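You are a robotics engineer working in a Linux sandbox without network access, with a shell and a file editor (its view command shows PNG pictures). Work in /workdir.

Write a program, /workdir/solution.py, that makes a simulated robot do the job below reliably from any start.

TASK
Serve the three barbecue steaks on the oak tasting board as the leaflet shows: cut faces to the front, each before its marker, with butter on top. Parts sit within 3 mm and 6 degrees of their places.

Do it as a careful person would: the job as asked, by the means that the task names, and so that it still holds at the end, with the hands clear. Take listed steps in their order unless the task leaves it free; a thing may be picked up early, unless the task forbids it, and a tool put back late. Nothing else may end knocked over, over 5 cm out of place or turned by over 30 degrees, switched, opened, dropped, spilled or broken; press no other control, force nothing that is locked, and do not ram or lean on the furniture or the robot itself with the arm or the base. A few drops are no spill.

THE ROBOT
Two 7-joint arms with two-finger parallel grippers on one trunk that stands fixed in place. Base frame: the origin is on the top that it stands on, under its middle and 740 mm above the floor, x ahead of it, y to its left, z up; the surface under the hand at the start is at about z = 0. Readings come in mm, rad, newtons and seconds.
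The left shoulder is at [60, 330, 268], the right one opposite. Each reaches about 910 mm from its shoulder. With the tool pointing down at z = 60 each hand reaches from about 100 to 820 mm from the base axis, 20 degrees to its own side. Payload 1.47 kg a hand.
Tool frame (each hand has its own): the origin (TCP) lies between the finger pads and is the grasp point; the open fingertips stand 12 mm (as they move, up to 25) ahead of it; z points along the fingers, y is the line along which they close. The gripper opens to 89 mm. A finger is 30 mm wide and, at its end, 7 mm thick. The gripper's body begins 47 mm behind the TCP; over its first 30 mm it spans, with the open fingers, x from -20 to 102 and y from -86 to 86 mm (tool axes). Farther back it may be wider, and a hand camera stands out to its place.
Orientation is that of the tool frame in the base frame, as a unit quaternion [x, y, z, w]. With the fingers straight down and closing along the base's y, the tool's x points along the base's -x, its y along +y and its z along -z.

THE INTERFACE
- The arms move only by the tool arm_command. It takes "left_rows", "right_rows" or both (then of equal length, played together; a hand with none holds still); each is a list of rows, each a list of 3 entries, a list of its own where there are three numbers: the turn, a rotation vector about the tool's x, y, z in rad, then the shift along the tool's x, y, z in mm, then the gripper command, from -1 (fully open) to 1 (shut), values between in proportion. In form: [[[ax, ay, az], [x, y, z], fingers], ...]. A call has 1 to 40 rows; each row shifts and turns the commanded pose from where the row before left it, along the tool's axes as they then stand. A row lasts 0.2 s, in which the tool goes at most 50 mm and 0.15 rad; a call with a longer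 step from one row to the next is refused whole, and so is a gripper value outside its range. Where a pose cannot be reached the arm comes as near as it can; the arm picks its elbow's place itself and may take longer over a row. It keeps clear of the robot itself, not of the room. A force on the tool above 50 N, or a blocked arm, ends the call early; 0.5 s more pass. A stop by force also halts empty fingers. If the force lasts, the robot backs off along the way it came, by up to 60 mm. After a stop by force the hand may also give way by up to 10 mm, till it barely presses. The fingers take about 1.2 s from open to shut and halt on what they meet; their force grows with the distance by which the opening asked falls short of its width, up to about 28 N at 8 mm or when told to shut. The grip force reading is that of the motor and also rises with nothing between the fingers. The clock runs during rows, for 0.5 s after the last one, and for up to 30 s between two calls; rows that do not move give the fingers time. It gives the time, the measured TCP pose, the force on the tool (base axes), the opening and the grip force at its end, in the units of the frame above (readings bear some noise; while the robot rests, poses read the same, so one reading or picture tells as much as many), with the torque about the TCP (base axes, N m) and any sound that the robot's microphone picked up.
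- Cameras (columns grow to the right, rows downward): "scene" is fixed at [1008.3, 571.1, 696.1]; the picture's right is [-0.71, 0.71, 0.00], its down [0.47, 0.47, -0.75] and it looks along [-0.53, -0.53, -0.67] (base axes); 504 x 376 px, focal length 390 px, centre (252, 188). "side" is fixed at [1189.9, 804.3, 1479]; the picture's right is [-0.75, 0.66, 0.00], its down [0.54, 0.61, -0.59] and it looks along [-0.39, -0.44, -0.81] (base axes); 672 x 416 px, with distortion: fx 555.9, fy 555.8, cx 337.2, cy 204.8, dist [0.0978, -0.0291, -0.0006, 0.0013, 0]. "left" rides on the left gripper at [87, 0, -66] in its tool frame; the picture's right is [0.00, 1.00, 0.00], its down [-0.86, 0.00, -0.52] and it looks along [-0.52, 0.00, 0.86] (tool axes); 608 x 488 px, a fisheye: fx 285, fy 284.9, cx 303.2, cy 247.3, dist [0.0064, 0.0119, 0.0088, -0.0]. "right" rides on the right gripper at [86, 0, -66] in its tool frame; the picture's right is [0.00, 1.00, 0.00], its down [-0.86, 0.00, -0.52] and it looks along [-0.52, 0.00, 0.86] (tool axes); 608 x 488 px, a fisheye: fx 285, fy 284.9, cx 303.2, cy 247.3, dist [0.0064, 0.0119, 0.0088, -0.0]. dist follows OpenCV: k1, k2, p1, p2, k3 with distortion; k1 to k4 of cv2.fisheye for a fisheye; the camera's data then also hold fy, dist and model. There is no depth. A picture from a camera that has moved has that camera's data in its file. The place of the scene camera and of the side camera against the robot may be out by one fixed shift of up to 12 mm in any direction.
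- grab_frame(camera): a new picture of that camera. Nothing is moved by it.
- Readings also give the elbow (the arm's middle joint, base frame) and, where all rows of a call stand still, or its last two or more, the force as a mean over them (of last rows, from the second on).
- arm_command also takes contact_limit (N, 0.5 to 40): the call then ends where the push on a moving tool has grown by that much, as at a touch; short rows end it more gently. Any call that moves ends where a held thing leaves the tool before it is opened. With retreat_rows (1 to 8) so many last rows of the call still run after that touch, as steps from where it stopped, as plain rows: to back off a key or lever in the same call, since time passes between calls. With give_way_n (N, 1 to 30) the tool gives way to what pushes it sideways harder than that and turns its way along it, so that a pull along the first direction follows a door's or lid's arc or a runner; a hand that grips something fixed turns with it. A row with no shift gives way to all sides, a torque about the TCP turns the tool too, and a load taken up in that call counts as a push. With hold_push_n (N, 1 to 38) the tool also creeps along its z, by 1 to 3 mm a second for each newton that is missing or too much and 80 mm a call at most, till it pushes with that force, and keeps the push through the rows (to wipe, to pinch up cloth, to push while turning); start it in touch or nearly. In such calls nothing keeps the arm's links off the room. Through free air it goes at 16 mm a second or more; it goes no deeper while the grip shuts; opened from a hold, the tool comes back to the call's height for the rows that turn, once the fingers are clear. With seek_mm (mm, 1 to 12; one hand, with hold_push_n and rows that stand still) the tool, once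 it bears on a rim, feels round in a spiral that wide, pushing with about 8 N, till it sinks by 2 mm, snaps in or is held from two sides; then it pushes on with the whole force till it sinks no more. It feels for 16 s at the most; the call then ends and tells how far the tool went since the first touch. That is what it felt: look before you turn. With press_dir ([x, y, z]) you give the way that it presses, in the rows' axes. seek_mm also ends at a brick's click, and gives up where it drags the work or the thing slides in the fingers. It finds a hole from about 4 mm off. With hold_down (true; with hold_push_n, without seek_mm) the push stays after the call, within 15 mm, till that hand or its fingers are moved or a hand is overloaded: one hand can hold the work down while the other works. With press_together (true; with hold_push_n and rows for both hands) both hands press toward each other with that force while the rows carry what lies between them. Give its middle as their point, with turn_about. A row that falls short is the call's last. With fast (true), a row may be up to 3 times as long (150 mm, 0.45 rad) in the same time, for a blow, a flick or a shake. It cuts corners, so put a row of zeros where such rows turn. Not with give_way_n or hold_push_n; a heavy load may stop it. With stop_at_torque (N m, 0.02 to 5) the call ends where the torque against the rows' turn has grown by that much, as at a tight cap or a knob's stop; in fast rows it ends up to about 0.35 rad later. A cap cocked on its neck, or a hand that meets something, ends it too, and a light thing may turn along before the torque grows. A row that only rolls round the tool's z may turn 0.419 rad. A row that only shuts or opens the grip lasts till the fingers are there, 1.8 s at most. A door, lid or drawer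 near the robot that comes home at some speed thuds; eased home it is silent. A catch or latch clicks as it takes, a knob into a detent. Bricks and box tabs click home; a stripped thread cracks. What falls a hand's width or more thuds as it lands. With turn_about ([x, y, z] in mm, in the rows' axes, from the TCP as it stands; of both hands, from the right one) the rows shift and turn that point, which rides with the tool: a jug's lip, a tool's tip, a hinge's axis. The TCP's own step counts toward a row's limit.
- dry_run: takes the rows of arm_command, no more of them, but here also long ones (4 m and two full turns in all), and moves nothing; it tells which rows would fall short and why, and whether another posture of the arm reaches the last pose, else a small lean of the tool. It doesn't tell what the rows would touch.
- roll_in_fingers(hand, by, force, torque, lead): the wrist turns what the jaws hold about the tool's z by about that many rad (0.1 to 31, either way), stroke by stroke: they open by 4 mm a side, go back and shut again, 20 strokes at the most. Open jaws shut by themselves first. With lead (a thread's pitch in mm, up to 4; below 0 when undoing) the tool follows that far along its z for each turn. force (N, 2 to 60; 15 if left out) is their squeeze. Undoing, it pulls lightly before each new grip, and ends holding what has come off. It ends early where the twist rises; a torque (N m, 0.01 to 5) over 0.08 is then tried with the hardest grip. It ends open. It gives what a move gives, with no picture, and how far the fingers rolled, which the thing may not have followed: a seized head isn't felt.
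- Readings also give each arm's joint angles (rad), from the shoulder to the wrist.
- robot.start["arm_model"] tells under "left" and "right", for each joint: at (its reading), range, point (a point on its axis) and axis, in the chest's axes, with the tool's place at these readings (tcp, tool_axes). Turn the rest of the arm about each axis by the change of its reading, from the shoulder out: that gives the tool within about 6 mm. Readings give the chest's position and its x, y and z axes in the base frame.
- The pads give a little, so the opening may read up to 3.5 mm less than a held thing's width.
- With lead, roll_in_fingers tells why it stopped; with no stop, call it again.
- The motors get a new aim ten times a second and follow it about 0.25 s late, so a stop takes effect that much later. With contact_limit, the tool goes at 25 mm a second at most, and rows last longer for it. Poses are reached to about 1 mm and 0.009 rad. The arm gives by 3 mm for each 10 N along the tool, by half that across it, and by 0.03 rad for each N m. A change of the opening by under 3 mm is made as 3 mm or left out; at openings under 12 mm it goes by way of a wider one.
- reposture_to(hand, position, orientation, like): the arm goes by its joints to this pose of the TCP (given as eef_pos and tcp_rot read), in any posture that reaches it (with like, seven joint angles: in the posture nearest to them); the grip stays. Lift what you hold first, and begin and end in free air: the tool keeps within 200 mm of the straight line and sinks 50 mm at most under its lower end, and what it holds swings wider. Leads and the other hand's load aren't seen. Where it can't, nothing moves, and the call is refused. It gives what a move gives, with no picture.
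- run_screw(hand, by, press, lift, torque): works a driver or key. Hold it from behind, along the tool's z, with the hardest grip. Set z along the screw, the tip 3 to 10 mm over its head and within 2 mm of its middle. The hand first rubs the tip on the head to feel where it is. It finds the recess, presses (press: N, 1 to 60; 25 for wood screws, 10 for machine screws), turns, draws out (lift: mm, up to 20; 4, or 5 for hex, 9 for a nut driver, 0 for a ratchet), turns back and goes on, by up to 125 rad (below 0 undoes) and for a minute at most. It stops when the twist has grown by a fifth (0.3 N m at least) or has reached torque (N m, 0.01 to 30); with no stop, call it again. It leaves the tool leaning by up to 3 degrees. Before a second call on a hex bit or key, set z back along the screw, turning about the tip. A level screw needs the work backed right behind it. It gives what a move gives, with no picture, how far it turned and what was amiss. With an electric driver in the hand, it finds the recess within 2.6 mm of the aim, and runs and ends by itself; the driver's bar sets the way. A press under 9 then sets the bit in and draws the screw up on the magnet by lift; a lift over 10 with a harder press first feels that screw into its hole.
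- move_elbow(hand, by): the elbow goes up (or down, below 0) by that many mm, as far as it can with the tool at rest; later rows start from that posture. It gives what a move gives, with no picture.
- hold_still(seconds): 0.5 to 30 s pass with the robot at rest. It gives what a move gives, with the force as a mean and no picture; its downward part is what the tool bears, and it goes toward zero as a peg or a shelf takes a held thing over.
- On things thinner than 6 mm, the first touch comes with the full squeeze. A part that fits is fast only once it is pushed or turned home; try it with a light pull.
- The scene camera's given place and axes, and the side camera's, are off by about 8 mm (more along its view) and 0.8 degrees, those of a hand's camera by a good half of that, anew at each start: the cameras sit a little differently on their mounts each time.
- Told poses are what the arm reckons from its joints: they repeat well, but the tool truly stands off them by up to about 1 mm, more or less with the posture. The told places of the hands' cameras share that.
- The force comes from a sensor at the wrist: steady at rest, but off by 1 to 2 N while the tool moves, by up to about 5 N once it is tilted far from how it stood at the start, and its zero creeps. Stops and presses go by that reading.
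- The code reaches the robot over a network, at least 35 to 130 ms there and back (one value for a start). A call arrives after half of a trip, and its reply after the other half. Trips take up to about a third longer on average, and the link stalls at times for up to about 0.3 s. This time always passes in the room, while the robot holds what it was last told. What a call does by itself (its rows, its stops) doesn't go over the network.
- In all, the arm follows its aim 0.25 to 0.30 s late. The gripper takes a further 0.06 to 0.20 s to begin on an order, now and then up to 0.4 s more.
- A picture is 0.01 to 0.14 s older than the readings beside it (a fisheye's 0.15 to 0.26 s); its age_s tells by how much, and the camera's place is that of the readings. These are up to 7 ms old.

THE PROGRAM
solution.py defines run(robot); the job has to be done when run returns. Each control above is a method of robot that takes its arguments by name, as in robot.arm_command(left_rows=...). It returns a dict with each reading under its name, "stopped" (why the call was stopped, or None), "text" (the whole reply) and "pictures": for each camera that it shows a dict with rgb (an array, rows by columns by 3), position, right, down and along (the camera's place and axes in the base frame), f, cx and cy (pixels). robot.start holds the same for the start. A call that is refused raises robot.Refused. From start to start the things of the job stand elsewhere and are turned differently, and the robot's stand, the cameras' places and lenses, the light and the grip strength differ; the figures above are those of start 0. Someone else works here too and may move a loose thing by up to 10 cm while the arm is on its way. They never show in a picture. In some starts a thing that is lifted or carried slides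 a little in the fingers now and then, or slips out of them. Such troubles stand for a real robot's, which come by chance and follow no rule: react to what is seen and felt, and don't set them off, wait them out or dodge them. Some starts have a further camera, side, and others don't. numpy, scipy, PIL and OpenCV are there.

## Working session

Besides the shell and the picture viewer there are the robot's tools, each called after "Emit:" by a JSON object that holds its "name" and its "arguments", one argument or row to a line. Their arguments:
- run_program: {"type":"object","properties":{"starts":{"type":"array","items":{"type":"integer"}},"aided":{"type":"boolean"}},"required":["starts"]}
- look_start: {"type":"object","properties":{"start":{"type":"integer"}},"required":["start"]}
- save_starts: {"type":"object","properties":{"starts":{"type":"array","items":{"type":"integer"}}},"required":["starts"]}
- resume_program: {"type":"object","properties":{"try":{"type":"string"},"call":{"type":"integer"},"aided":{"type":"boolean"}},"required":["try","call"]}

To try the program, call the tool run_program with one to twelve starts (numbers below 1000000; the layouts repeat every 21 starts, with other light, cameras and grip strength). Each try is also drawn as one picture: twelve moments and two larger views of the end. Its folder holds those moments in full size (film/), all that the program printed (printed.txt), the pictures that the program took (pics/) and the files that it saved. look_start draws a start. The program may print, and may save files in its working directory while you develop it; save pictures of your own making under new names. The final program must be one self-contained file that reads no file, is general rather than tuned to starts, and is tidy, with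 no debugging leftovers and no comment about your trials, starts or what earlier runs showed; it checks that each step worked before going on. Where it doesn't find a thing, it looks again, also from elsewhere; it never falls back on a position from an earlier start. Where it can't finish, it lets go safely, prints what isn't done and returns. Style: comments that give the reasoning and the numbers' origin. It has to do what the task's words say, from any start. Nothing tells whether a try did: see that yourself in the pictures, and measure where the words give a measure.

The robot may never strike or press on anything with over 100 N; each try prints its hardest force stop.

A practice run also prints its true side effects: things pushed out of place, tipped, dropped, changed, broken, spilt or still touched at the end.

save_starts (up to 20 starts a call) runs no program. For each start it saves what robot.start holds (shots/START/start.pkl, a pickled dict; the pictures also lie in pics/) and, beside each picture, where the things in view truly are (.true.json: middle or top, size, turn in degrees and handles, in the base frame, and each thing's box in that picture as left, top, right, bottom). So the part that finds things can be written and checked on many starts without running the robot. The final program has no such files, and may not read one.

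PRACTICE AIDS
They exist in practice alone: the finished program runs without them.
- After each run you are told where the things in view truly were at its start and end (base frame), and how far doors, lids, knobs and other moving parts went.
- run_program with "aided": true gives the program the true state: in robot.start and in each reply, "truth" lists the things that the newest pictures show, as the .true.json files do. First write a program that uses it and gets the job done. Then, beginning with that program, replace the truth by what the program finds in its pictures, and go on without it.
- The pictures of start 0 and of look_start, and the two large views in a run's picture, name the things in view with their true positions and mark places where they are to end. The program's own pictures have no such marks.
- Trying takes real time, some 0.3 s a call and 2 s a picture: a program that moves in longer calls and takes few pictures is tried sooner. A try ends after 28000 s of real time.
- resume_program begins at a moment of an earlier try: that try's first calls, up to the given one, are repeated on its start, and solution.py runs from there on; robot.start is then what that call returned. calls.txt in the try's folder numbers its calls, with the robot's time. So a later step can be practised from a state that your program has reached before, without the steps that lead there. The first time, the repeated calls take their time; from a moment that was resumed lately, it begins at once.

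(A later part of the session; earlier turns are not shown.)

```bash
cd /workdir && cat src/e_search.py
```

```text
# ---------------------------------------------------------------- finding things

class Kind(Shape):
    """A sort of thing: its shape, the ways it may lie, and how many turns about its axis leave it the same."""

    def __init__(self, name, solids, attitudes=(), fold=1, rims=()):
        super().__init__(solids, rims)
        self.name, self.fold = name, fold
        self.attitudes = [np.eye(4)] + [about(axis, angle) for axis, angle in attitudes]

    def equivalents(self, pose):
        """The poses that look the same as this one."""
        count = self.fold or 24
        return np.array([pose @ about(Z, 360 * k / count) for k in range(count)])

    def off(self, pose, goal):
        """How far, in mm at its middle and in degrees, a thing of this kind is from a goal."""
        distance = norm(moved(pose, self.middle) - moved(goal, self.middle))
        if self.fold == ROUND:
            return distance, lean(inv(goal) @ pose)
        return distance, min(gap(pose, same)[1] for same in self.equivalents(goal))


ROUND = 0  # as a fold: the same at every turn
BOARD = Kind("board", board(), rims=RIMS)
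LEAFLET = Kind("leaflet", leaflet())
TRAYS = [Kind("pine tray", pine_tray()), Kind("white tray", white_tray())]
DISH = Kind("dish", dish(), [], 2)
STEAKS = [Kind(f"{name} steak", steak(name), [(Y, 90), (Y, -90), (X, 180)]) for name in ("rare", "medium", "well")]
BUTTER = Kind("butter", butter(), [(X, 40), (X, 90)], ROUND)
MARKERS = [Kind(f"{name} marker", marker(colour), [(X, 90)], 2)
           for name, colour in (("rare", "red"), ("medium", "pink"), ("well", "brown"))]
DIPS = [Kind(f"{name} dip", dip(cup, filling), [(X, 20), (X, 90)], ROUND) for name, cup, filling in
        (("barbecue", "green", "barbecue"), ("chili", "white", "chili"), ("horseradish", "orange", "cream"))]
BOTTLE = Kind("bottle", bottle(), [(X, 90), (Y, 90)], 2)
MILL = Kind("mill", mill(), [(X, 91)], ROUND)
BRUSH = Kind("brush", brush(), [(X, 87.5)], ROUND)
# Things of one shape are looked for together and then told apart by their colours.
FAMILIES = [[BOARD], [LEAFLET], TRAYS[:1], TRAYS[1:], [DISH], STEAKS, [BUTTER], [BOTTLE], [MILL], [BRUSH], DIPS, MARKERS]
LARGE = [BOARD, LEAFLET, *TRAYS]
EVERYWHERE = (180, -660), (760, 660)
RANDOM = np.random.default_rng(0)


def ground(places, things):
    """The height of the topmost known surface at each place."""
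    sky = np.array([500, 0, 1e6])
    points = np.c_[places[:, :2], np.zeros(len(places))]
    return norm(points - sky, axis=1) - first_hits(sky, points, things)[0]


def best_views(views, place, count):
    """The nearest views that show a place clear of the fingers."""
    def shows(view):
        return view.inside(view.project(place)) and first_hits(view.eye[:3, 3], place[None], [view.hand])[1][0] < 0

    return sorted(filter(shows, views), key=lambda view: norm(view.eye[:3, 3] - place))[:count]


def plan(views, points, colours):
    """How far the views agree that each point shows one of these colours, as log odds against the background."""
    total, count = np.zeros((2, len(points)))
    for view in views:
        cells = view.cell(view.project(points))
        seen = norm(points - view.eye[:3, 3], axis=1) < np.minimum(view.depth[cells] + 8, 650)
        total += seen * np.clip(LIKELY[np.c_[colours], view.codes[cells]].max(0) - view.background[cells], -3, 3)
        count += seen
    return (total - 2) / (count + 1)


def wide_area(views, colour, low, high, border):
    """The largest area of a colour, as a list with one slab; empty if it is no larger than a part."""
    grid = np.mgrid[0:900:6, -900:900:6, 0:1][..., 0].transpose(1, 2, 0) + max(high / 2, 0) * Z
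    odds = plan(views, grid.reshape(-1, 3), [COLOUR[colour]]).reshape(grid.shape[:2])
    areas, _ = label(binary_opening(odds > 0.5, np.ones((3, 3))))
    sizes = np.bincount(areas[areas > 0], minlength=1)
    if sizes.max() * 6 ** 2 < 90 ** 2:
        return []
    outline = cv2.convexHull(np.float32(grid[maximum_filter(areas == sizes.argmax(), 1 + border // 3), :2]))
    return [slab(colour, cv2.approxPolyDP(outline, 5, True)[:, 0], low, high)]


def seeds(kind, views, known, region):
    """Places at which the views agree on a patch of the kind's colours, the clearest first."""
    (low, high), step = region, 12 if kind in LARGE else 4
    grid = np.mgrid[low[0]:high[0]:step, low[1]:high[1]:step].transpose(1, 2, 0)
    places = grid.reshape(-1, 2)
    floor, found = ground(places, known), []
    size = np.sort(kind.high - kind.low)[1] / step
    # One level is just over what lies there, the other near the top of a thing that stands in a holder.
    for level in (np.maximum(floor, 0) + 6, np.clip(floor, 0, 12) + 0.8 * kind.high[2]):
        points = np.c_[places, level]
        odds = np.where(floor > -1, plan(views, points, np.unique(kind.colours)), -1).reshape(grid.shape[:2])
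        patch = gaussian_filter(np.maximum(odds, -0.5), size / 6)
        patch -= 0.5 * np.maximum(gaussian_filter(odds, size), 0)  # wide areas of the colour are something else
        peaks = np.flatnonzero((patch == maximum_filter(patch, ceil(size))) & (patch > -0.3))
        found += [(patch.flat[i], points[i]) for i in peaks]
    chosen = []
    for _, place in sorted(found, key=lambda item: -item[0]):
        if all(norm(place[:2] - other[:2]) > size * step / 2 for other in chosen):
            chosen.append(place)
    return chosen


def turns(vectors):
    poses = np.tile(np.eye(4), (len(vectors), 1, 1))
    poses[:, :3, :3] = Rotation.from_rotvec(vectors).as_matrix()
    return poses


def settle(kind, attitude, seed, views, known):
    """The pose near a seed that best explains the colours: random tries, drawn ever closer round the best."""
    corners, count = moved(attitude, kind.corners - kind.middle), 200
    spread = np.ptp(corners[:, :2], axis=0).max() / 4
    # The leaflet stands at the back, to be read from the front.
    yaws = RANDOM.normal(pi / 2, 0.2, (count, 1)) if kind is LEAFLET else RANDOM.uniform(-pi, pi, (count, 1))
    poses = turns(yaws * Z) @ attitude
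    poses[:, :2, 3] = seed[:2] + RANDOM.normal(0, spread * 0.7, (count, 2))
    loose = kind not in LARGE
    floor = np.maximum(ground(poses[:, :3, 3], known), 0) * loose
    floor[::2] = np.minimum(floor[::2], 10)  # it may stand in a holder or pocket, not on it
    poses[:, 2, 3] = floor - corners[:, 2].min()
    for scale in (1, 0.6, 0.35, 0.2, 0):
        merit = paint(kind, poses @ shift(*-kind.middle), views)[0]
        best = np.argsort(-merit)[:8]
        if not scale:
            return poses[best[0]] @ shift(*-kind.middle), merit[best[0]]
        poses = np.tile(poses[best], (12, 1, 1))
        jitter = RANDOM.normal(0, scale, (len(poses), 6)) * (np.arange(len(poses)) >= 8)[:, None]
        poses[:, :3, :3] = turns(jitter[:, 3:] * [0.04 * loose, 0.04 * loose, 0.3])[:, :3, :3] @ poses[:, :3, :3]
        poses[:, :3, 3] += jitter[:, :3] * [spread / 2, spread / 2, 3 * loose]


def spun(kind, pose, angle):
    """A pose turned about the thing's own axis."""
    return pose @ shift(*kind.middle) @ about(Z, angle) @ shift(*-kind.middle)


def odds(thing, views):
    """Mean log odds, over the pixels that a thing should cover, that it is there."""
    merit, area = paint(thing.shape, thing.pose[None], views)
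    return merit[0] / (area[0] + 100)


def candidates(kind, count, views, known, region):
    """Fitted guesses for a kind, each with a mark for how well edges and colours agree, and its views."""
    large = kind in LARGE
    slack = (30, 30, 0.3, 0.1, 0.1, 8) if large else (5, 5, 4, 15, 15, 10)
    for seed in seeds(kind, views, known, region)[:count + 3]:
        near = best_views(views, seed, 5)
        tries = sorted((settle(kind, attitude, seed, near, known) for attitude in kind.attitudes[:1] + kind.attitudes),
                       key=lambda item: -item[1])
        poses = [pose for pose, merit in tries[:3] if merit > 0.6 * tries[0][1] or large]
        if kind is LEAFLET:  # the white arms beside it make its colour a poor guide along its width
            poses = [pose @ shift(x) for pose in poses for x in (-80, 0, 80)]
        for pose in poses:
            rough = Thing(kind.name, kind, pose)
            fit(rough, near, known, slack, (32, 22, 14, 9, 6) if large else (7,))
            for angle in (0, 180) if kind.fold == 1 else (0,):
                thing = Thing(kind.name, kind, spun(kind, rough.pose, angle))
                share = fit(thing, near, known, slack, (5, 3, 2))
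                # A tray's holder is small, so a tie goes to the usual way round, with the holder at the back.
                mark = share + 0.2 * odds(thing, near) + 0.03 * thing.pose[1, 0] * (kind in TRAYS)
                if share > (0.35 if large else 0.25) and mark > 0.55 and ground(thing.centre[None], known) > -1:
                    yield mark, thing, near


def overlap(a, b):
    """Whether two guesses claim the same room."""
    return any(np.mean(q.outside(moved(p.pose, p.shape.skin)) < 1) > 0.25 for p, q in ((a, b), (b, a)))


def search(kinds, views, known, region=EVERYWHERE):
    """Looks for one thing of each kind in the list; gives those that it finds."""
    found = []
    for family in FAMILIES:
        wanted = [kind for kind in kinds if kind in family]
        if not wanted:
            continue
        for view in views:
            view.expect(known + found)
        guesses = [guess for kind in dict.fromkeys(wanted) for guess in candidates(kind, len(wanted), views, known + found, region)]
        best = []
        for _, thing, near in sorted(guesses, key=lambda guess: -guess[0]):
            if len(best) < len(wanted) and not any(overlap(thing, other) for other, _ in best):
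                best.append((thing, near))
        namings = [[Thing(kind.name, kind, thing.pose) for kind, (thing, _) in zip(order, best)]
                   for order in itertools.permutations(wanted, len(best))]
        found += max(namings, key=lambda things: sum(odds(thing, near) for thing, (_, near) in zip(things, best)))
    return found


def refit(thing, views, things, seats=(), reaches=(8, 5, 3, 2)):
    """Fits a part anew and gives the share of its edges that were found.

    A free fit is unsure of height and tilt, so the part is taken to rest flat on a level top, or in one of the
    seats (each a pose and its play in mm), wherever that explains the views about as well.
    """
    others = [other for other in things if other is not thing]
    kind, share = thing.shape, fit(thing, views, others, (3, 3, 2, 6, 6, 4), reaches)
    flat = shift(*thing.centre) @ turn(swing(thing.pose[:3, 2], Z)) @ shift(*-thing.centre) @ thing.pose
    levels = ground(np.vstack([thing.centre, moved(flat, kind.corners[kind.corners[:, 2] < 2] * 1.05)]), others)
    rests = []
    if lean(thing.pose) < 12 and levels.max() - 1 < levels[0] < 12 and abs(flat[2, 3] - levels[0]) < 6:
        rests.append((shift(z=levels[0] - flat[2, 3]) @ flat, 3))
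    for seat, play in seats:
        distance, angle = kind.off(thing.pose, seat)
        if distance < 7 and angle < 12:
            rests.append((shift(z=seat[2, 3] - flat[2, 3]) @ flat if play > 1 else seat, play))
    for pose, play in rests:
        resting = Thing(kind.name, kind, pose)
        agreed = fit(resting, views, others, (play, play, 0.05, 0.01, 0.01, 1.3 * play), reaches[1:])
        if agreed > 0.75 * share:
            thing.pose, share = resting.pose, agreed
    return share


def flecked(thing, height, views):
    """Whether the butter's face at this height shows dark flecks; None if no view has it clear and near."""
    face = moved(thing.pose, np.vstack([circle(diameter, height) for diameter in np.arange(1, 18, 1.5)]))
    normal, darkest = unit(face.mean(0) - thing.centre), []
    for view in best_views(views, face.mean(0), 4):
        eye = view.eye[:3, 3]
        clear = np.all(first_hits(eye, face, [view.hand, thing])[1] == 1)
        if clear and normal @ unit(eye - thing.centre) > 0.45 and norm(eye - thing.centre) < 230:
            # Shadows shade the face smoothly; only the flecks are darker than their near surroundings.
            red = view.rgb[..., 0]
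            around = cv2.morphologyEx(red, cv2.MORPH_CLOSE, np.ones((5, 5), np.uint8))
            column, row = np.round(view.project(face)).astype(int).T
            darkest.append(np.percentile(red[row, column] / np.maximum(around[row, column], 1), 2))
    log("flecks", height=height, darkest=darkest)
    return min(darkest) < 0.9 if darkest else None


def turn_flecks_up(thing, views):
    """The butter looks the same either way up but for its flecks; turns its pose over if they say so."""
    if flecked(thing, 12, views) is not True and (flecked(thing, 0, views) or flecked(thing, 12, views) is False):
        thing.pose = thing.pose @ shift(z=12) @ about(X, 180)
```

```bash
cd /workdir && cat src/f_plan.py
```

```text
# ---------------------------------------------------------------- planning

class Relief:
    """Heights of everything on the table, widened by 2, 8 and 16 mm for three grades of clearance."""

    CELL, LOW, HIGH = 2, np.array([100, -800]), np.array([800, 800])

    def __init__(self, things):
        grid = np.mgrid[self.LOW[0]:self.HIGH[0]:self.CELL, self.LOW[1]:self.HIGH[1]:self.CELL].transpose(1, 2, 0)
        heights = np.zeros(grid.shape[:2], np.float32)
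        for thing in things:
            if thing.name != "table":
                low, high = np.sort(self.cells(moved(thing.pose, thing.shape.corners)), axis=0)[[0, -1]]
                window = np.s_[low[0]:high[0] + 1, low[1]:high[1] + 1]
                tops = ground(grid[window].reshape(-1, 2), [thing]).reshape(heights[window].shape)
                heights[window] = np.maximum(heights[window], tops)
        self.heights = {radius: cv2.dilate(heights, cv2.getStructuringElement(cv2.MORPH_ELLIPSE, (radius + 1,) * 2))
                        for radius in (0, 2, 8, 16)}

    def cells(self, points):
        return ((np.clip(points[..., :2], self.LOW, self.HIGH - self.CELL) - self.LOW) / self.CELL + 0.5).astype(int)

    def under(self, points, radius):
        cells = self.cells(points)
        return self.heights[radius][cells[..., 0], cells[..., 1]]

    def room(self, poses, points, radius):
        """For each pose, how far the lowest of the points that ride on it is above the relief."""
        placed = np.float32(points) @ np.float32(poses[:, :3, :3].transpose(0, 2, 1)) + np.float32(poses[:, None, :3, 3])
        return (placed[..., 2] - self.under(placed, radius)).min(1)


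@lru_cache(maxsize=None)
def hand_points(opening):
    """Points on the edges of the finger pads, and points on the rest of the hand."""
    def wire(solids, spacing):
        return np.vstack([np.linspace(a, b, ceil(norm(a - b) / spacing) + 1) for solid in solids for a, b in solid.edges])

    solids = gripper(opening)
    rest = np.vstack([wire(solids[4:-1], 14)] + [solid.skin(18) for solid in solids[4:]])
    return np.unique(wire(solids[:4], 5), axis=0), rest[np.unique(rest // 6, axis=0, return_index=True)[1]]


class Grip:
    """A way to hold a part: between which faces (axis, width), where, and how far the fingertips go past that."""

    def __init__(self, axis, width, height, depth, shut=None, cost=0.0):
        self.axis, self.width, self.centre, self.depth, self.cost = axis, width, height * Z, depth, cost
        self.soft = shut is not None
        self.shut = shut if self.soft else max(width - 8, 0)
        self.wide = max(width + 10, 16)

    def tools(self, both_ways):
        """Tool poses in the part's frame, pitched and shifted in steps, each with a cost for being unusual."""
        base = about(Z, 90) if self.axis is X else np.eye(4)
        poses, costs = [], []
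        for flip, pitch, side, less in itertools.product((0, 180)[:1 + both_ways], range(-90, 91, 15), (0, -5, 5, -10, 10), (0, 2, 4)):
            poses.append(shift(*self.centre) @ base @ about(Z, flip) @ about(Y, pitch) @ DOWN
                         @ shift(side, 0, self.depth - less - fingertip(self.width)))
            costs.append(self.cost + abs(side) / 10 + less / 4)
        return np.array(poses), np.array(costs)


# The fingertips stay above the pocket or the dish's rim when the part is seated. Steak and butter dent from
# 7 N on, so the jaws are asked for only a little less than their width, which squeezes them with about 5 N.
GRIPS = {DISH: [Grip(X, 58, 14, 5)], BUTTER: [Grip(X, 24, 6, 3.5, shut=21)],
         BOTTLE: [Grip(Y, 32, 84, 8), Grip(X, 26, 130, 8, cost=0.5), Grip(X, 56, 84, 8, cost=0.7)],
         MILL: [Grip(X, 38, 91, 8)], BRUSH: [Grip(X, 22, 118, 8)],
         **{kind: [Grip(X, 44, 20, 4.5, shut=41.4)] for kind in STEAKS},
         **{kind: [Grip(Y, 4, 53, 10), Grip(X, 46, 52, 2, cost=1)] for kind in MARKERS},
         **{kind: [Grip(X, 44, 23, 9)] for kind in DIPS}}


class Holds:
    """All ways to hold a part at any of some poses, with what they cost for leaning and for coming near things."""

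    def __init__(self, kind, poses, others, lean_cost=0.5, alike=True):
        self.poses = np.array(poses)
        around = Relief(others)
        beside = Relief(others + [Thing(kind.name, kind, poses[0])]) if alike else around
        self.rise = 50 if np.ptp(moved(poses[0], kind.corners)[:, 2]) < 70 else 80
        self.styles, tools, costs = [], [], []
        for grip in GRIPS[kind]:
            local, unusual = grip.tools(kind.fold == 1)
            self.styles += [(grip, tool) for tool in local]
            tools.append(self.poses @ local[:, None])
            tilt = np.degrees(np.arccos(np.clip(-tools[-1][..., 2, 2], -1, 1)))
            cost = np.where(tilt < 62, unusual[:, None] / 2 + lean_cost * tilt / 15, np.inf)
            (pads, rest), (shut_pads, _) = hand_points(grip.wide), hand_points(grip.width)
            for relief, points, radius, need, price in (
                    (around, shut_pads, 2, 0.7, np.inf), (beside, pads, 2, 0.7, np.inf), (around, rest, 8, 5, np.inf),
                    (beside, rest, 0, 3, np.inf), (around, pads, 8, 0.7, 0.4), (around, rest, 16, 8, 0.6)):
                still = np.isfinite(cost)
                cost[still] += np.where(relief.room(tools[-1][still], points, radius) > need, 0, price)
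            costs.append(cost)
        self.tools, self.costs, self.relief = np.vstack(tools), np.vstack(costs), around

    def best(self, arm, style):
        """The cost and the part's pose for the handiest way in which an arm can use a style."""
        least, pose = np.inf, None
        for k in np.argsort(self.costs[style]):
            cost, tool = self.costs[style, k], self.tools[style, k]
            if cost >= least:
                break
            if arm.reaches(tool) and arm.reaches(shift(z=self.rise) @ tool):
                joints = arm.posture(tool)
                cost += 0.06 * joints[6] ** 2 + max(0, 1 - arm.elbow_room(joints) / 15)
                if cost < least and self.forearm_clear(arm.chain(joints)[1]):
                    least, pose = cost, self.poses[k]
        return least, pose

    def forearm_clear(self, points):
        line = np.vstack([np.linspace(points[3], points[4], 12), points[5]])
        return self.relief.room(np.array([shift(x, y) for x in (-45, 45) for y in (-45, 45)]), line, 16).min() > 75


class Route:
    """One arm's cheapest way to take a part from one pose to another without changing its grip."""

    def __init__(self, thing, picks, places, arms, place=None):
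        self.thing, self.place, self.cost = thing, place, np.inf
        bounds = picks.costs.min(1) + places.costs.min(1)
        for style in np.argsort(bounds):
            if bounds[style] + 0.3 >= self.cost:
                break
            for arm in arms:
                cost, start = picks.best(arm, style)
                more, goal = places.best(arm, style) if start is not None else (np.inf, None)
                if goal is not None:
                    cost += more + norm(start[:3, 3] - arm.shoulder) / 1000
                    if cost < self.cost:
                        self.cost, self.arm, self.style, self.start, self.goal = cost, arm, style, start, goal
                        self.grip, self.tool = picks.styles[style]

    def plus(self, cost):
        self.cost += cost
        return self


def cheapest(routes):
    return min(routes, key=lambda route: route.cost)


def free_spots(kind, things, near):
    """Two level, empty places for a part, near a point; a tall part is kept a hand's width from all else."""
    spots = np.mgrid[330:680:25, -640:641:25].reshape(2, -1).T
    relief = Relief(things)

    def round_spots(radius):
        return spots[:, None] + np.vstack([circle(2 * r, 0)[:, :2] for r in np.linspace(5, radius, ceil(radius / 20))])

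    foot, space = round_spots(np.ptp(kind.corners, axis=0).max() / 2 + 15), round_spots(135 if kind.high[2] > 70 else 80)
    level = relief.under(foot, 0).min(1)
    free = (relief.under(foot, 8).max(1) < level + 1) & (relief.under(space, 16).max(1) < 12)
    free &= ground(round_spots(90).reshape(-1, 2), things[:1]).reshape(len(spots), -1).min(1) > -1
    # An arm has the most ways to hold a part about 480 mm from its shoulder.
    stretch = abs(np.hypot(spots[:, 0] - 60, abs(spots[:, 1]) - 330) - 480)
    chosen = []
    for k in np.argsort(norm(spots - near[:2], axis=1) + stretch):
        if free[k] and len(chosen) < 2 and all(norm(spots[k] - spot[:2]) > 100 for spot in chosen):
            chosen.append(np.r_[spots[k], level[k]])
    return chosen


def laid(kind, spot, attitude):
    """Poses at all headings for a part on a spot. One that will only fall into place there is let go 2 mm up."""
    corners = moved(attitude, kind.corners - kind.middle)
    height = 2 * (kind is BUTTER and lean(attitude) > 1) - corners[:, 2].min()
    flips = (0, 180) if lean(attitude) > 1 and kind.fold != 1 else (0,)
    return [shift(*spot + height * Z) @ about(Z, yaw) @ attitude @ about(Z, flip) @ shift(*-kind.middle)
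            for yaw in range(0, 360, 30) for flip in flips]


REGRIP = 1.5  # what setting a part down and taking it again costs, as much as leaning the hand by 15 degrees


def detour(thing, picks, others, arms, goals=None, target=None):
    """The cheapest first leg of a way over free spots: on to the goals, or just out of the way if there are none."""
    kind, routes = thing.shape, []
    spots = free_spots(kind, others + [thing], thing.centre)
    if goals:
        spots += [spot for spot in free_spots(kind, others, target[:3, 3]) if all(norm(spot - old) > 100 for old in spots)]

    def leg(start, end):
        return Route(thing, start, end, arms)

    for spot in spots:
        def at(attitude):
            return Holds(kind, laid(kind, spot, attitude), others, alike=False)

        def towards(onward):
            same = Holds(kind, kind.equivalents(onward.start), others) if onward.cost < np.inf else picks
            return leg(picks, same).plus(onward.cost + REGRIP)

        stands = kind not in (*MARKERS, BRUSH)
        # Butter is too low to be laid flat by a leaning hand, but it falls flat from 40 degrees.
        landings = [at(attitude) for attitude in kind.attitudes[:stands + (kind is BUTTER)]]
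        finish = leg(landings[0], goals).cost + REGRIP if goals and stands else 0
        routes += [leg(picks, landing).plus(finish + k / 2) for k, landing in enumerate(landings)]
        if (lean(thing.pose) > 60 or not stands) and len(kind.attitudes) > 1:
            lying = at(kind.attitudes[2 if kind in (BUTTER, *DIPS) else 1])
            if goals:
                onward = [leg(lying, goals)] + [leg(lying, landing).plus(finish + 0.5) for landing in landings]
                routes.append(towards(cheapest(onward)))
            else:
                routes.append(leg(picks, lying).plus(REGRIP))
    return cheapest(routes or [leg(picks, picks).plus(np.inf)])
```

```bash
cd /workdir && cat src/g_job.py; cat devtail.py
```

```text
# ---------------------------------------------------------------- the job

class Place:
    """Where a part belongs on the board, the height of the rim that it has to pass, and what it lies on."""

    def __init__(self, kind, x, y, z, rim=BOARD_TOP, on=None):
        self.kind, self.pose, self.rim, self.on = kind, shift(x, y, z), rim, on
        self.thing, self.tries = None, 0


def leaflet_places():
    """The leaflet's steps in their order; its columns run from rare to well done."""
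    dishes = [Place(DISH, x, 12, 17) for x in COLUMNS]
    steaks = [Place(kind, x, 12, 20, 35, on) for kind, x, on in zip(STEAKS, COLUMNS, dishes)]
    butter = [Place(BUTTER, x, 17, 48.5, 48.5, on) for x, on in zip(COLUMNS, steaks)]
    markers = [Place(kind, x, 86, 8) for kind, x in zip(MARKERS, COLUMNS)]
    dips = [Place(kind, x, -74, 13) for kind, x in zip(DIPS, COLUMNS)]
    tools = [Place(BOTTLE, 124, 72, 12), Place(MILL, 124, 0, 12), Place(BRUSH, 124, -68, 0)]
    return dishes + steaks + butter + markers + dips + tools


def camera_at(place, yaw, pitch=0):
    """The tool pose that puts the camera at a place, looking down and along a heading."""
    return shift(*place) @ about(Z, yaw) @ about(Y, pitch) @ DOWN @ shift(*-MOUNT[:3, 3])


class Cook:
    def __init__(self, robot):
        self.arms = [Arm(robot, side) for side in ("left", "right")]
        self.places = leaflet_places()
        self.things = [slab("table", oblong(1400, 1400, 0), -30, 0)]
        self.lost = [Thing(kind.name, kind) for kind in [LEAFLET, *TRAYS] + [place.kind for place in self.places]]
        self.board = None

    # ------------------------------------------------------------ moving about

    def others(self, thing):
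        return [other for other in self.things if other is not thing]

    def move(self, arm, goal, load=None):
        """Goes up, across and down, no higher than it takes to clear everything: what slips then falls less."""
        for other in self.arms:
            if other is not arm and gap(other.pose, other.home)[0] > 20:
                self.cross(other, other.home)
        self.cross(arm, goal, load)

    def cross(self, arm, goal, load=None):
        if not arm.reaches(goal):
            raise Trouble(f"the {arm.side} arm cannot reach {goal[:3, 3].round()}")
        start = arm.aim
        points = np.vstack([*hand_points(round(arm.opening)), *hand_points(round(arm.asked))]
                           + ([moved(inv(arm.pose) @ load.pose, load.shape.skin)] if load else []))
        way = np.array([start] + arm.path(start, goal, arm.posture(goal)[6] - arm.joints[6], 10))
        room = Relief(self.others(load)).room(way, points, 16)
        if any(thing.shape in (BOTTLE, MILL, BRUSH) for thing in self.lost):
            room = np.minimum(room, Relief([]).room(way, points, 0) - 150)  # a tall thing may be anywhere
        height = (way[:, 2, 3] + 18 - room).max()
        corners = [shift(z=max(height - pose[2, 3], 0)) @ pose for pose in (start, goal)] if room.min() < 18 else []
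        arm.travel(*corners, goal, pace=30 if load else 40)

    # ------------------------------------------------------------ looking

    def look(self, arm):
        view = arm.picture()
        view.balance(self.things)
        return view

    def look_from(self, arm, poses):
        views = []
        for pose in poses:
            if arm.reaches(pose):
                pads, rest = hand_points(round(arm.opening))
                room = Relief(self.things).room(pose[None], np.vstack([pads, rest]), 16)[0]
                self.move(arm, shift(z=max(20 - room, 0)) @ pose)
                views.append(self.look(arm))
        return views

    def look_over_side(self, arm, nudge=0):
        """Four views from all round the arm's half of the table, from above the leaflet's top."""
        side = arm.sign
        return self.look_from(arm, [camera_at((x + nudge, (y - nudge) * side, 350), yaw * side) for x, y, yaw in
                                    ((500, 560, -90), (620, 430, 180), (450, 300, 180), (500, 220, 90))])

    def look_round(self, arm, place, height, turns):
        """Views of a place, each from a turn of the wrist and a pitch in degrees."""
        poses = []
        for yaw, pitch in turns:
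            heading = arm.bearing(place) + arm.sign * radians(yaw)
            back = height * np.tan(radians(10 - pitch))
            poses.append(camera_at(place + [-back * cos(heading), -back * sin(heading), height], degrees(heading), pitch))
        return self.look_from(arm, poses)

    def look_over_board(self, arm):
        return self.look_round(arm, self.board.centre, 295, ((55, 0), (140, 15), (225, -15), (305, 0)))

    def survey(self):
        """Finds the table and the board, calibrates both cameras on the board, then finds all else."""
        for arm in self.arms:
            arm.travel(shift(z=max(0, 300 - arm.pose[2, 3])) @ arm.pose)
            arm.reposture(arm.home)
        views = []
        for nudge in (0, 40, -40):
            views += [view for arm in self.arms for view in self.look_over_side(arm, nudge)]
            for view in views:
                view.expect([])
            self.things = wide_area(views, "table", -30, 0, 0) or self.things[:1]
            for self.board in search([BOARD], views, self.things):
                rounds = [(arm, self.look_over_board(arm)) for arm in self.arms[::-1]]
                if all([calibrate(arm, some, self.board, self.things) for arm, some in rounds]):
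                    views += [view for _, some in rounds for view in some]
                    self.things.append(self.board)
                    for view in views:
                        view.expect(self.things)
                    self.things += wide_area(views, "cloth", 0, 60, 18)
                    self.find(views)
                    return
        raise Trouble("the board was not found")

    def find(self, views, region=EVERYWHERE):
        for new in search([thing.shape for thing in self.lost], views, self.things, region):
            thing = next(thing for thing in self.lost if thing.shape is new.shape)
            self.lost.remove(thing)
            self.things.append(thing)
            thing.pose = new.pose
            if thing.shape not in LARGE:
                refit(thing, best_views(views, thing.centre, 5), self.things, (3, 2, 2))

    def lose(self, thing):
        if thing in self.things:
            self.things.remove(thing)
            self.lost.append(thing)
        for place in self.places:
            if place.thing is thing:
                place.thing = None

    def look_again(self):
        """Looks for what is lost: first round where it was last, then over the whole table."""
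        for thing in list(self.lost):
            if thing in self.lost and thing.pose is not None:
                place = thing.centre * [1, 1, 0]
                arm = self.arms[place[1] < 0]
                views = self.look_round(arm, place, 280, ((110, 0), (180, -15), (250, 0)))
                self.find(views, (place[:2] - 220, place[:2] + 220))
        if self.lost:
            nudge = RANDOM.uniform(-40, 40)
            self.find([view for arm in self.arms for view in self.look_over_side(arm, nudge) + self.look_over_board(arm)])

    def inspect(self, arm, thing, tool, last_straight):
        """Two close views of a part: from straight above a tool pose, and from one side."""
        pads, rest = hand_points(round(arm.asked))
        rise = max(40, 14 - Relief([thing]).room(tool[None], pads, 16)[0])
        straight = shift(z=rise) @ tool
        heading = unit(tool[:3, 0] * [1, 1, 0])
        asides = [shift(*-back * heading + side * np.cross(Z, heading) + 50 * Z) @ straight for back in (50, 0) for side in (85, -85)]
        asides.sort(key=lambda pose: (not arm.reaches(pose), -min(Relief(self.things).room(pose[None], rest, 16)[0], 20)))
        views = []
        for aside in (True, False) if last_straight else (False, True):
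            if aside:
                views += self.look_from(arm, asides[:1])
            else:
                if last_straight:
                    self.move(arm, straight)
                else:
                    arm.travel(straight, pace=20)
                views.append(self.look(arm))
        return views

    # ------------------------------------------------------------ handling

    def route(self, thing, goal, lean_cost=1.0):
        others = self.others(thing)
        return Route(Holds(thing.shape, thing.pose, others, 0.5), Holds(thing.shape, goal, others, lean_cost), self.arms)

    def pick(self, thing, route, goal):
        """Looks closely, plans again with what it saw, and takes the part; gives the route that it took."""
        arm = route.arm
        for _ in range(3):
            arm.asked = route.grip.wide
            tool = route.start @ route.tool
            views = self.inspect(arm, thing, tool, True)
            share = refit(thing, views, self.things)
            for view in views:
                view.expect(self.others(thing))
            log("inspect", thing=thing, share=share, odds=odds(thing, views), views=views)
            if share < 0.25 or odds(thing, views) < 0:
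                self.lose(thing)
                raise Trouble(f"the {thing.name} is not where it was")
            better = self.route(thing, goal)
            if better.cost > route.cost + 2 or better.arm is not arm:
                raise Trouble(f"the {thing.name} does not lie as it seemed to")
            route = better
            distance, angle = gap(tool, route.start @ route.tool)
            if distance < 15 and angle < 40 and arm.asked == route.grip.wide:
                break
        tool, grip = route.start @ route.tool, route.grip
        arm.asked = grip.wide
        above = shift(z=arm.aim[2, 3] - tool[2, 3]) @ tool
        arm.travel(above)
        arm.trim(tool, np.zeros(3), 0.5)
        if not arm.feel(Z * (tool[2, 3] - arm.pose[2, 3]), 4, 5):
            arm.play([shift(z=8 * k) @ arm.aim for k in range(1, 6)])
            raise Trouble(f"the fingers met something on their way to the {thing.name}")
        arm.trim(tool, np.zeros(3), 0.4)
        arm.grip(grip.shut)
        log("grip", thing=thing, miss=(inv(tool) @ arm.pose)[:3, 3], opening=arm.opening, squeeze=arm.squeeze, force=arm.force)
        if not self.holds(arm, grip):
            self.let_go(arm, grip)
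            self.lose(thing)
            raise Trouble(f"the fingers did not close on the {thing.name}")
        # The jaws have centred the part and turned its faces square to them.
        held = inv(arm.pose) @ route.start
        held = turn(swing(held[:3, :3] @ route.tool[:3, 1], Y)) @ held
        held[1, 3] -= moved(held, grip.centre)[1]
        route.held = held
        arm.play([shift(z=z) @ arm.aim for z in (1, 3, 7, 13, 20, 26, 30)])
        self.follow(arm, thing, route)
        return route

    @staticmethod
    def holds(arm, grip):
        least = grip.shut + 0.6 if grip.soft else grip.width - 2.5
        return least < arm.opening < grip.width + 2.5

    def follow(self, arm, thing, route):
        """Takes the part's pose along with the hand's, as long as it is still between the fingers."""
        thing.pose = arm.pose @ route.held
        if not self.holds(arm, route.grip):
            self.lose(thing)
            raise Trouble(f"the {thing.name} slipped out of the fingers")

    @staticmethod
    def let_go(arm, grip):
        arm.grip(grip.wide)
        arm.play([shift(z=z) @ arm.aim for z in (1, 3, 7, 13, 21, 30)])

    def sight(self, arm, thing, route):
        """From one picture: how the part sits in the hand, and where the board is as this arm reckons."""
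        view = self.look(arm)
        self.follow(arm, thing, route)
        seen = Thing("board", BOARD, self.board.pose)
        share = fit(seen, [view], self.others(self.board), (2, 2, 0.7, 0.2, 0.2, 0.4), (8, 5, 3, 2))
        before = route.held
        frame = arm.pose @ shift(*moved(route.held, route.grip.centre))
        inhand = fit(thing, [view], self.things, (1.5, 0.03, 0.5, 0.05, 1.5, 0.05), (7, 4, 3, 2), frame)
        route.held = inv(arm.pose) @ thing.pose
        log("sight", thing=thing, board=share, dboard=inv(self.board.pose) @ seen.pose, share=inhand,
            dheld=shift(*-moved(before, route.grip.centre)) @ route.held @ inv(before) @ shift(*moved(before, route.grip.centre)), views=[view])
        return seen.pose

    def put(self, thing, route, goal, rim, on_board):
        """Carries the held part over its goal, lowers it till it is seated and lets go."""
        arm, grip = route.arm, route.grip
        local = inv(self.board.pose) @ route.goal
        goal = route.goal
        hover = shift(z=rim + 12 - goal[2, 3])
        self.move(arm, hover @ goal @ inv(route.held), thing)
        for _ in range(3):
            board = self.sight(arm, thing, route)
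            goal = board @ local if on_board else goal
            tool = goal @ inv(route.held)
            distance, angle = gap(hover @ tool, arm.pose)
            if distance < 3 and angle < 2:
                break
            arm.travel(hover @ tool, pace=5)
        foot = inv(arm.pose) @ thing.pose[:, 3]
        arm.travel(shift(z=rim + 3 - goal[2, 3]) @ tool, pace=4)
        arm.trim(tool, foot[:3], 0.25)
        miss = moved(tool, foot[:3]) - moved(arm.pose, foot[:3])
        free = arm.feel(Z * (tool[2, 3] - arm.pose[2, 3] - (0 if grip.soft else 8)), 3, 1.5)
        self.follow(arm, thing, route)
        log("put", thing=thing, miss=miss[:2], free=free, at=inv(goal) @ thing.pose, force=arm.force)
        arm.grip(grip.wide)
        thing.pose = goal
        return tool

    def check(self, arm, thing, tool, place):
        arm.play([shift(z=z) @ arm.aim for z in (1, 3, 7, 13, 20)])
        views = self.inspect(arm, thing, arm.aim @ shift(z=20), False)
        seen = Thing("board", BOARD, self.board.pose)
        fit(seen, views, self.others(self.board), (2, 2, 0.7, 0.2, 0.2, 0.4), (8, 5, 3, 2))
        goal = thing.pose
        share = refit(thing, views, self.things)
        log("check", thing=thing, share=share, at=inv(seen.pose) @ thing.pose, views=views)

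    def serve(self, place):
        goal = self.board.pose @ place.pose
        loose = [thing for thing in self.things if thing.shape is place.kind and all(thing is not p.thing for p in self.places)]
        if not loose:
            raise Trouble(f"no {place.kind.name} was found")
        route, thing = min(((self.route(thing, goal), thing) for thing in loose), key=lambda pair: pair[0].cost)
        if route.cost == np.inf:
            raise Trouble(f"no way to take the {thing.name}")
        route = self.pick(thing, route, goal)
        tool = self.put(thing, route, goal, place.rim, True)
        self.check(route.arm, thing, tool, place)
        place.thing = thing

    def work(self):
        self.survey()
        log("survey", things=self.things, lost=[t.name for t in self.lost])
        if self.lost:
            self.look_again()
        for place in self.places:
            while not place.thing and place.tries < 3 and (not place.on or place.on.thing):
                place.tries += 1
                try:
                    self.serve(place)
                except Trouble as trouble:
                    print(trouble)
                    log("trouble", text=str(trouble))
                    if self.lost:
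                        self.look_again()
        for arm in self.arms:
            self.move(arm, arm.home)


def run(robot):
    Cook(robot).work()


# ---- dev only
import pickle as _pk, time as _tm, traceback as _tb
_DEV = dict(n=0, cook=None, robot=None, t0=_tm.time(), calls=0, sim=0, truth=[])
def _fmt(v):
    if isinstance(v, Thing): return v.name + ('@' + _fmt(v.pose) if v.pose is not None else '')
    if isinstance(v, np.ndarray) and v.shape == (4, 4): return '(' + _fmt(v[:3, 3]) + _fmt(np.degrees(turn_of(v))) + ')'
    if isinstance(v, np.ndarray): return '[' + ' '.join(f'{x:.1f}' for x in v.ravel()) + ']'
    if isinstance(v, View): return f'#{v.number}'
    if isinstance(v, (list, tuple)): return '[' + ', '.join(map(_fmt, v)) + ']'
    if isinstance(v, (float, np.floating)): return f'{v:.2f}'
    return str(v)
def _state():
    c = _DEV['cook']
    return dict(things=[(t.name, t.pose, t.shape.corners if t.name in ('table', 'cloth') else None) for t in c.things], mounts={a.side: a.mount for a in c.arms})
def log(tag, **kw):
    with open('log.txt', 'a') as f: print(f"{_DEV['calls']} {_DEV['sim']:.0f}s {tag}", *[f'{k}={_fmt(v)}' for k, v in kw.items()], file=f)
    with open('events.pkl', 'ab') as f:
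        _pk.dump(dict(tag=tag, call=_DEV['calls'], state=_state(), truth=_DEV['truth'], **{k: (v.name, v.pose) if isinstance(v, Thing) else [x.number for x in v] if k == 'views' else v for k, v in kw.items() if k != 'things'}), f)
class _Rec:
    def __init__(s, r): s.r = r; s.start = r.start; s.Refused = r.Refused
    def __getattr__(s, name):
        def call(**kw):
            rep = getattr(s.r, name)(**kw); _DEV['calls'] += 1; _DEV['sim'] = rep.get('time_s', _DEV['sim']); _DEV['truth'] = rep.get('truth', _DEV['truth'])
            _DEV['last'] = rep
            with open('calls.pkl', 'ab') as f: _pk.dump((name, kw, {k: v for k, v in rep.items() if k != 'pictures'}), f)
            if rep.get('stopped') and 'contact_limit' not in kw or 'sound' in rep.get('text', '').lower():
                with open('log.txt', 'a') as f: print(_DEV['calls'], 'REPLY', rep.get('stopped'), [l for l in rep['text'].splitlines() if 'sound' in l.lower()], file=f)
            return rep
        return call
_init = View.__init__
def _vinit(s, picture, arm):
    _init(s, picture, arm); s.number = _DEV['n']; _DEV['n'] += 1
    p = {k: v for k, v in picture.items() if k != 'rgb'}
    with open('views.pkl', 'ab') as f: _pk.dump(dict(p, png=cv2.imencode('.png', s.rgb)[1], tool=arm.pose, side=arm.side, opening=arm.opening, call=_DEV['calls'], state=_state(), truth=_DEV['truth']), f)
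View.__init__ = _vinit
_cinit = Cook.__init__
def _ci(s, robot): _DEV['cook'] = s; _cinit(s, robot)
Cook.__init__ = _ci
_run = run
def run(robot):
    _pk.dump({k: v for k, v in robot.start.items() if k != 'pictures'}, open('start.pkl', 'wb'))
    try: _run(_Rec(robot))
    except Exception: print(_tb.format_exc()[-900:])
    print(f"real {_tm.time() - _DEV['t0']:.0f}s cpu {_tm.process_time():.0f}s sim {_DEV['sim']:.0f}s calls {_DEV['calls']} pics {_DEV['n']}")
```

```bash
cd /workdir; cat rd.py; cat dv.py; cat t15.py; cat t11.py
```

```text
import pickle,numpy as np,glob
np.set_printoptions(precision=2,suppress=True,linewidth=220)
def many(p):
    o=[]
    with open(p,'rb') as f:
        while True:
            try:o.append(pickle.load(f))
            except EOFError: return o
exec(open('/workdir/dv.py').read())
class Rob:
    def __init__(s,start): s.start=start
class Run:
    def __init__(s,d):
        s.d=d=glob.glob(f'/workdir/runs/{d}*')[0]; s.start=pickle.load(open(d+'/start.pkl','rb')); s.C=many(d+'/calls.pkl'); s.P=many(d+'/views.pkl'); s.E=many(d+'/events.pkl')
        s.arms={h:Arm(Rob(s.start),h) for h in('left','right')}
        for h in s.arms: s.arms[h].mount=s.E[-1]['state']['mounts'][h]
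    def things(s,state): return [Thing(n,KINDS[n] if c is None else Shape([Solid(n,c)]),p) for n,p,c in state['things']]
    def view(s,i,bal=True):
        p=dict(s.P[i]); p['rgb']=cv2.imdecode(p['png'],1); a=s.arms[p['side']]; a.pose=p['tool']; a.opening=p['opening']; v=View(p,a); v.T=s.things(p['state']); v.call=p['call']
        if bal: v.balance(v.T)
        return v
# dev loader: executes the source parts into this namespace
import os,glob,pickle,json,time,sys
for _f in sorted(glob.glob('/workdir/src/*.py')): exec(compile(open(_f).read(),_f,'exec'))
from devlib import save,grid,up,shots,cal0,tcp,ortho
np.set_printoptions(precision=2,suppress=True,linewidth=200)
class FakeArm:
    def __init__(s,side): s.side=side; s.mount=MOUNT
def load(s):
    D=pickle.load(open(glob.glob(f'/workdir/runs/0[01][089]_start{s}/survey.pkl')[0],'rb'))
    A={h:FakeArm(h) for h in('left','right')}; V=[]
    for p in D['shots']:
        a=A[p['side']]; a.pose=p['tool']; a.opening=p['opening']; v=View(p,a); v.i=p['i']; V.append(v)
    return V,A,D
def old(run):
    m=pickle.load(open('/workdir/v/mount0.pkl','rb')); A={h:FakeArm(h) for h in m}; V=[]
    for p in shots(run):
        h=p['cam']; a=A[h]; a.mount=m[h][1]; a.pose=m[h][0]@tcp(p); a.opening=p['state'][h+'_opening']; v=View(p,a); v.tag=p['tag']
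        v.tools={k:m[k][0]@tcp(p,k) for k in m}; v.openings={k:p['state'][k+'_opening'] for k in m}; V.append(v)
    return V
def draw(v,things,k=2,crop=None,size=None,color=(0,255,0),gain=1,im=None):
    if im is None: im=up(np.clip(255*(v.rgb/255.)**(1/gain),0,255).astype(np.uint8),k)
    for t in things:
        e=moved(inv(t.pose),v.eye[:3,3])
        E=[s.outline(e) for s in t.shape.solids]+[np.stack([r,np.roll(r,1,0)],1) for r in t.shape.rims]
        for a,b in np.vstack(E):
            n=int(norm(a-b)/6)+2; P=moved(t.pose,np.linspace(a,b,n))
            if (moved(inv(v.eye),P)[:,2]<0).any(): continue
            cv2.polylines(im,[np.int32((v.project(P)+.5)*k*8-4)],False,color,1,cv2.LINE_AA,3)
    if crop is not None:
        uv=v.project(moved(crop.pose,crop.shape.corners)); c=(uv.min(0)+uv.max(0))/2; r=(uv.max(0)-uv.min(0)).max()/2+12
        im=cv2.getRectSubPix(im,(int(2*r*k),int(2*r*k)),tuple((c+.5)*k))
        if size: im=cv2.resize(im,(size,size),interpolation=cv2.INTER_AREA if im.shape[0]>size else cv2.INTER_CUBIC)
    return im
def tpose(t,h):
    return shift(*t['centre'])@about(Z,t['yaw'])@shift(z=-h/2)
MK={'cast iron dish':(dish,18),'rare steak':(lambda:steak('rare'),29),'medium steak':(lambda:steak('medium'),29),'well done steak':(lambda:steak('well'),29),'herb butter round':(butter,13),
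'rare marker':(lambda:marker('red'),64),'medium marker':(lambda:marker('pink'),64),'well done marker':(lambda:marker('brown'),64),'barbecue sauce dip':(lambda:dip('green','barbecue'),32),'chili flakes dip':(lambda:dip('white','chili'),32),'horseradish dip':(lambda:dip('orange','cream'),32)}
def loadcal(s):
    V,A,D=load(s); m=pickle.load(open('/workdir/v/mounts.pkl','rb'))[s]
    for h in A: A[h].mount=m[h]
    return V,A,D,Thing('board',Shape(board(),RIMS),m['leftB'])
KINDS={k.name:k for f in FAMILIES for k in f}
def loadfound(s):
    V,A,D,B=loadcal(s); B.shape=BOARD; f=pickle.load(open(f'/workdir/v/found{s}.pkl','rb'))
    T=[Thing(n,Shape([Solid(n,c)]),np.eye(4)) for n,c in f['slabs']]+[B]+[Thing(n,KINDS[n],p) for n,p in f['things']]
    for v in V: v.balance(T)
    return V,A,D,T
exec(open('/workdir/dv.py').read())
class R: pass
for s in map(int,sys.argv[1:]):
    V,A,D,T=loadfound(s); r=R(); r.start=D['start']; arms=[Arm(r,h) for h in('left','right')]; B=[t for t in T if t.name=='board'][0]
    P=[(DISH,shift(x,12,17)) for x in COLUMNS]+[(k,shift(x,12,20)) for k,x in zip(STEAKS,COLUMNS)]+[(BUTTER,shift(x,17,48.5)) for x in COLUMNS]+[(k,shift(x,86,8)) for k,x in zip(MARKERS,COLUMNS)]+[(k,shift(x,-74,13)) for k,x in zip(DIPS,COLUMNS)]+[(BOTTLE,shift(124,72,12)),(MILL,shift(124,0,12)),(BRUSH,shift(124,-68,0))]
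    done=[]; out=[]; t0=time.time()
    for t in T:
        if t.shape not in LARGE and t.name not in('table','cloth') and lean(t.pose)<12:
            foot=moved(t.pose,t.shape.corners[t.shape.corners[:,2]<2]); g=ground(np.vstack([t.centre[None],foot]),[x for x in T if x.name=='table' or x.shape in LARGE])
            if g[0]>g.max()-1:
                t.pose=shift(*t.centre)@turn(swing(t.pose[:3,2],Z))@shift(*-t.centre)@t.pose; t.pose[2,3]=g[0] if g[0]<12 else 10
    for k,L in P:
        C=[t for t in T if t.shape is k and t not in done]
        if not C: continue
        best=[]
        for t in C:
            o=[x for x in T if x is not t]; best.append((Route(Holds(k,t.pose,o,.5),Holds(k,B.pose@L,o,1),arms),t))
        rt,t=min(best,key=lambda x:x[0].cost); done.append(t)
        if rt.cost>1.3: out.append(f"{k.name} {rt.cost:.1f}"+(f" {rt.arm.side[0]} {180-lean(rt.start@rt.tool):.0f}/{180-lean(rt.goal@rt.tool):.0f} w{rt.grip.width}" if rt.cost<99 else ''))
        t.pose=B.pose@L
    print(s,f'{time.time()-t0:.0f}s',' | '.join(out),flush=True)
exec(open('/workdir/dv.py').read())
TN={'dish':'cast iron dish','well steak':'well done steak','butter':'herb butter round','well marker':'well done marker','barbecue dip':'barbecue sauce dip','chili dip':'chili flakes dip'}
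ALL=[LEAFLET,*TRAYS,*[DISH]*3,*STEAKS,*[BUTTER]*3,*MARKERS,*DIPS,BOTTLE,MILL,BRUSH]
for s in map(int,sys.argv[1:]):
    V,A,D,B=loadcal(s); B.shape=BOARD; t0=time.time()
    for v in V: v.balance([slab('table',oblong(1400,1400,0),-30,0)]); v.expect([])
    known=wide_area(V,'table',-30,0,0)+[B]
    for v in V: v.expect(known)
    known+=wide_area(V,'cloth',0,60,18)
    F=search(ALL,V,known); miss=list(ALL)
    for t in F: miss.remove(t.shape)
    out=[]
    for t in F:
        near=best_views(V,t.centre,5)
        t.share=refit(t,near,known+F,(3,2,2)) if t.shape not in LARGE else fit(t,near,known+F,(3,3,.3,.1,.1,1),(2,))
    for t in F:
        tr=[x for x in D['truth'] if x['name']==TN.get(t.name,t.name)]
        if tr:
            x=min(tr,key=lambda x:norm(t.centre-x['centre'])); e=norm(t.centre-x['centre']); dy=degrees(wrapped((atan2(t.pose[1,0],t.pose[0,0])-radians(x['yaw']))*t.shape.fold))
            if e>3 or abs(lean(t.pose)-x['tilt'])>8 or abs(dy)>8: out.append(f"{t.name} {t.share:.2f} e{e:.0f} l{lean(t.pose):.0f}/{x['tilt']} y{dy:.0f}")
        elif t.shape in LARGE: out.append(f'{t.name[:4]} {t.share:.2f} {t.pose[0,3]:.0f},{t.pose[1,3]:.0f},{degrees(turn_of(t.pose)[2]):.0f}')
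        else: out.append(f'{t.name} {t.share:.2f} {t.centre[0]:.0f},{t.centre[1]:.0f} l{lean(t.pose):.0f}')
    print(s,f'{time.time()-t0:.0f}s',len(known),'MISS',[k.name for k in miss],' | '.join(out),flush=True)
    pickle.dump(dict(things=[(t.name,t.pose) for t in F],slabs=[(t.name,t.shape.corners) for t in known if t is not B]),open(f'v/found{s}.pkl','wb'))
```

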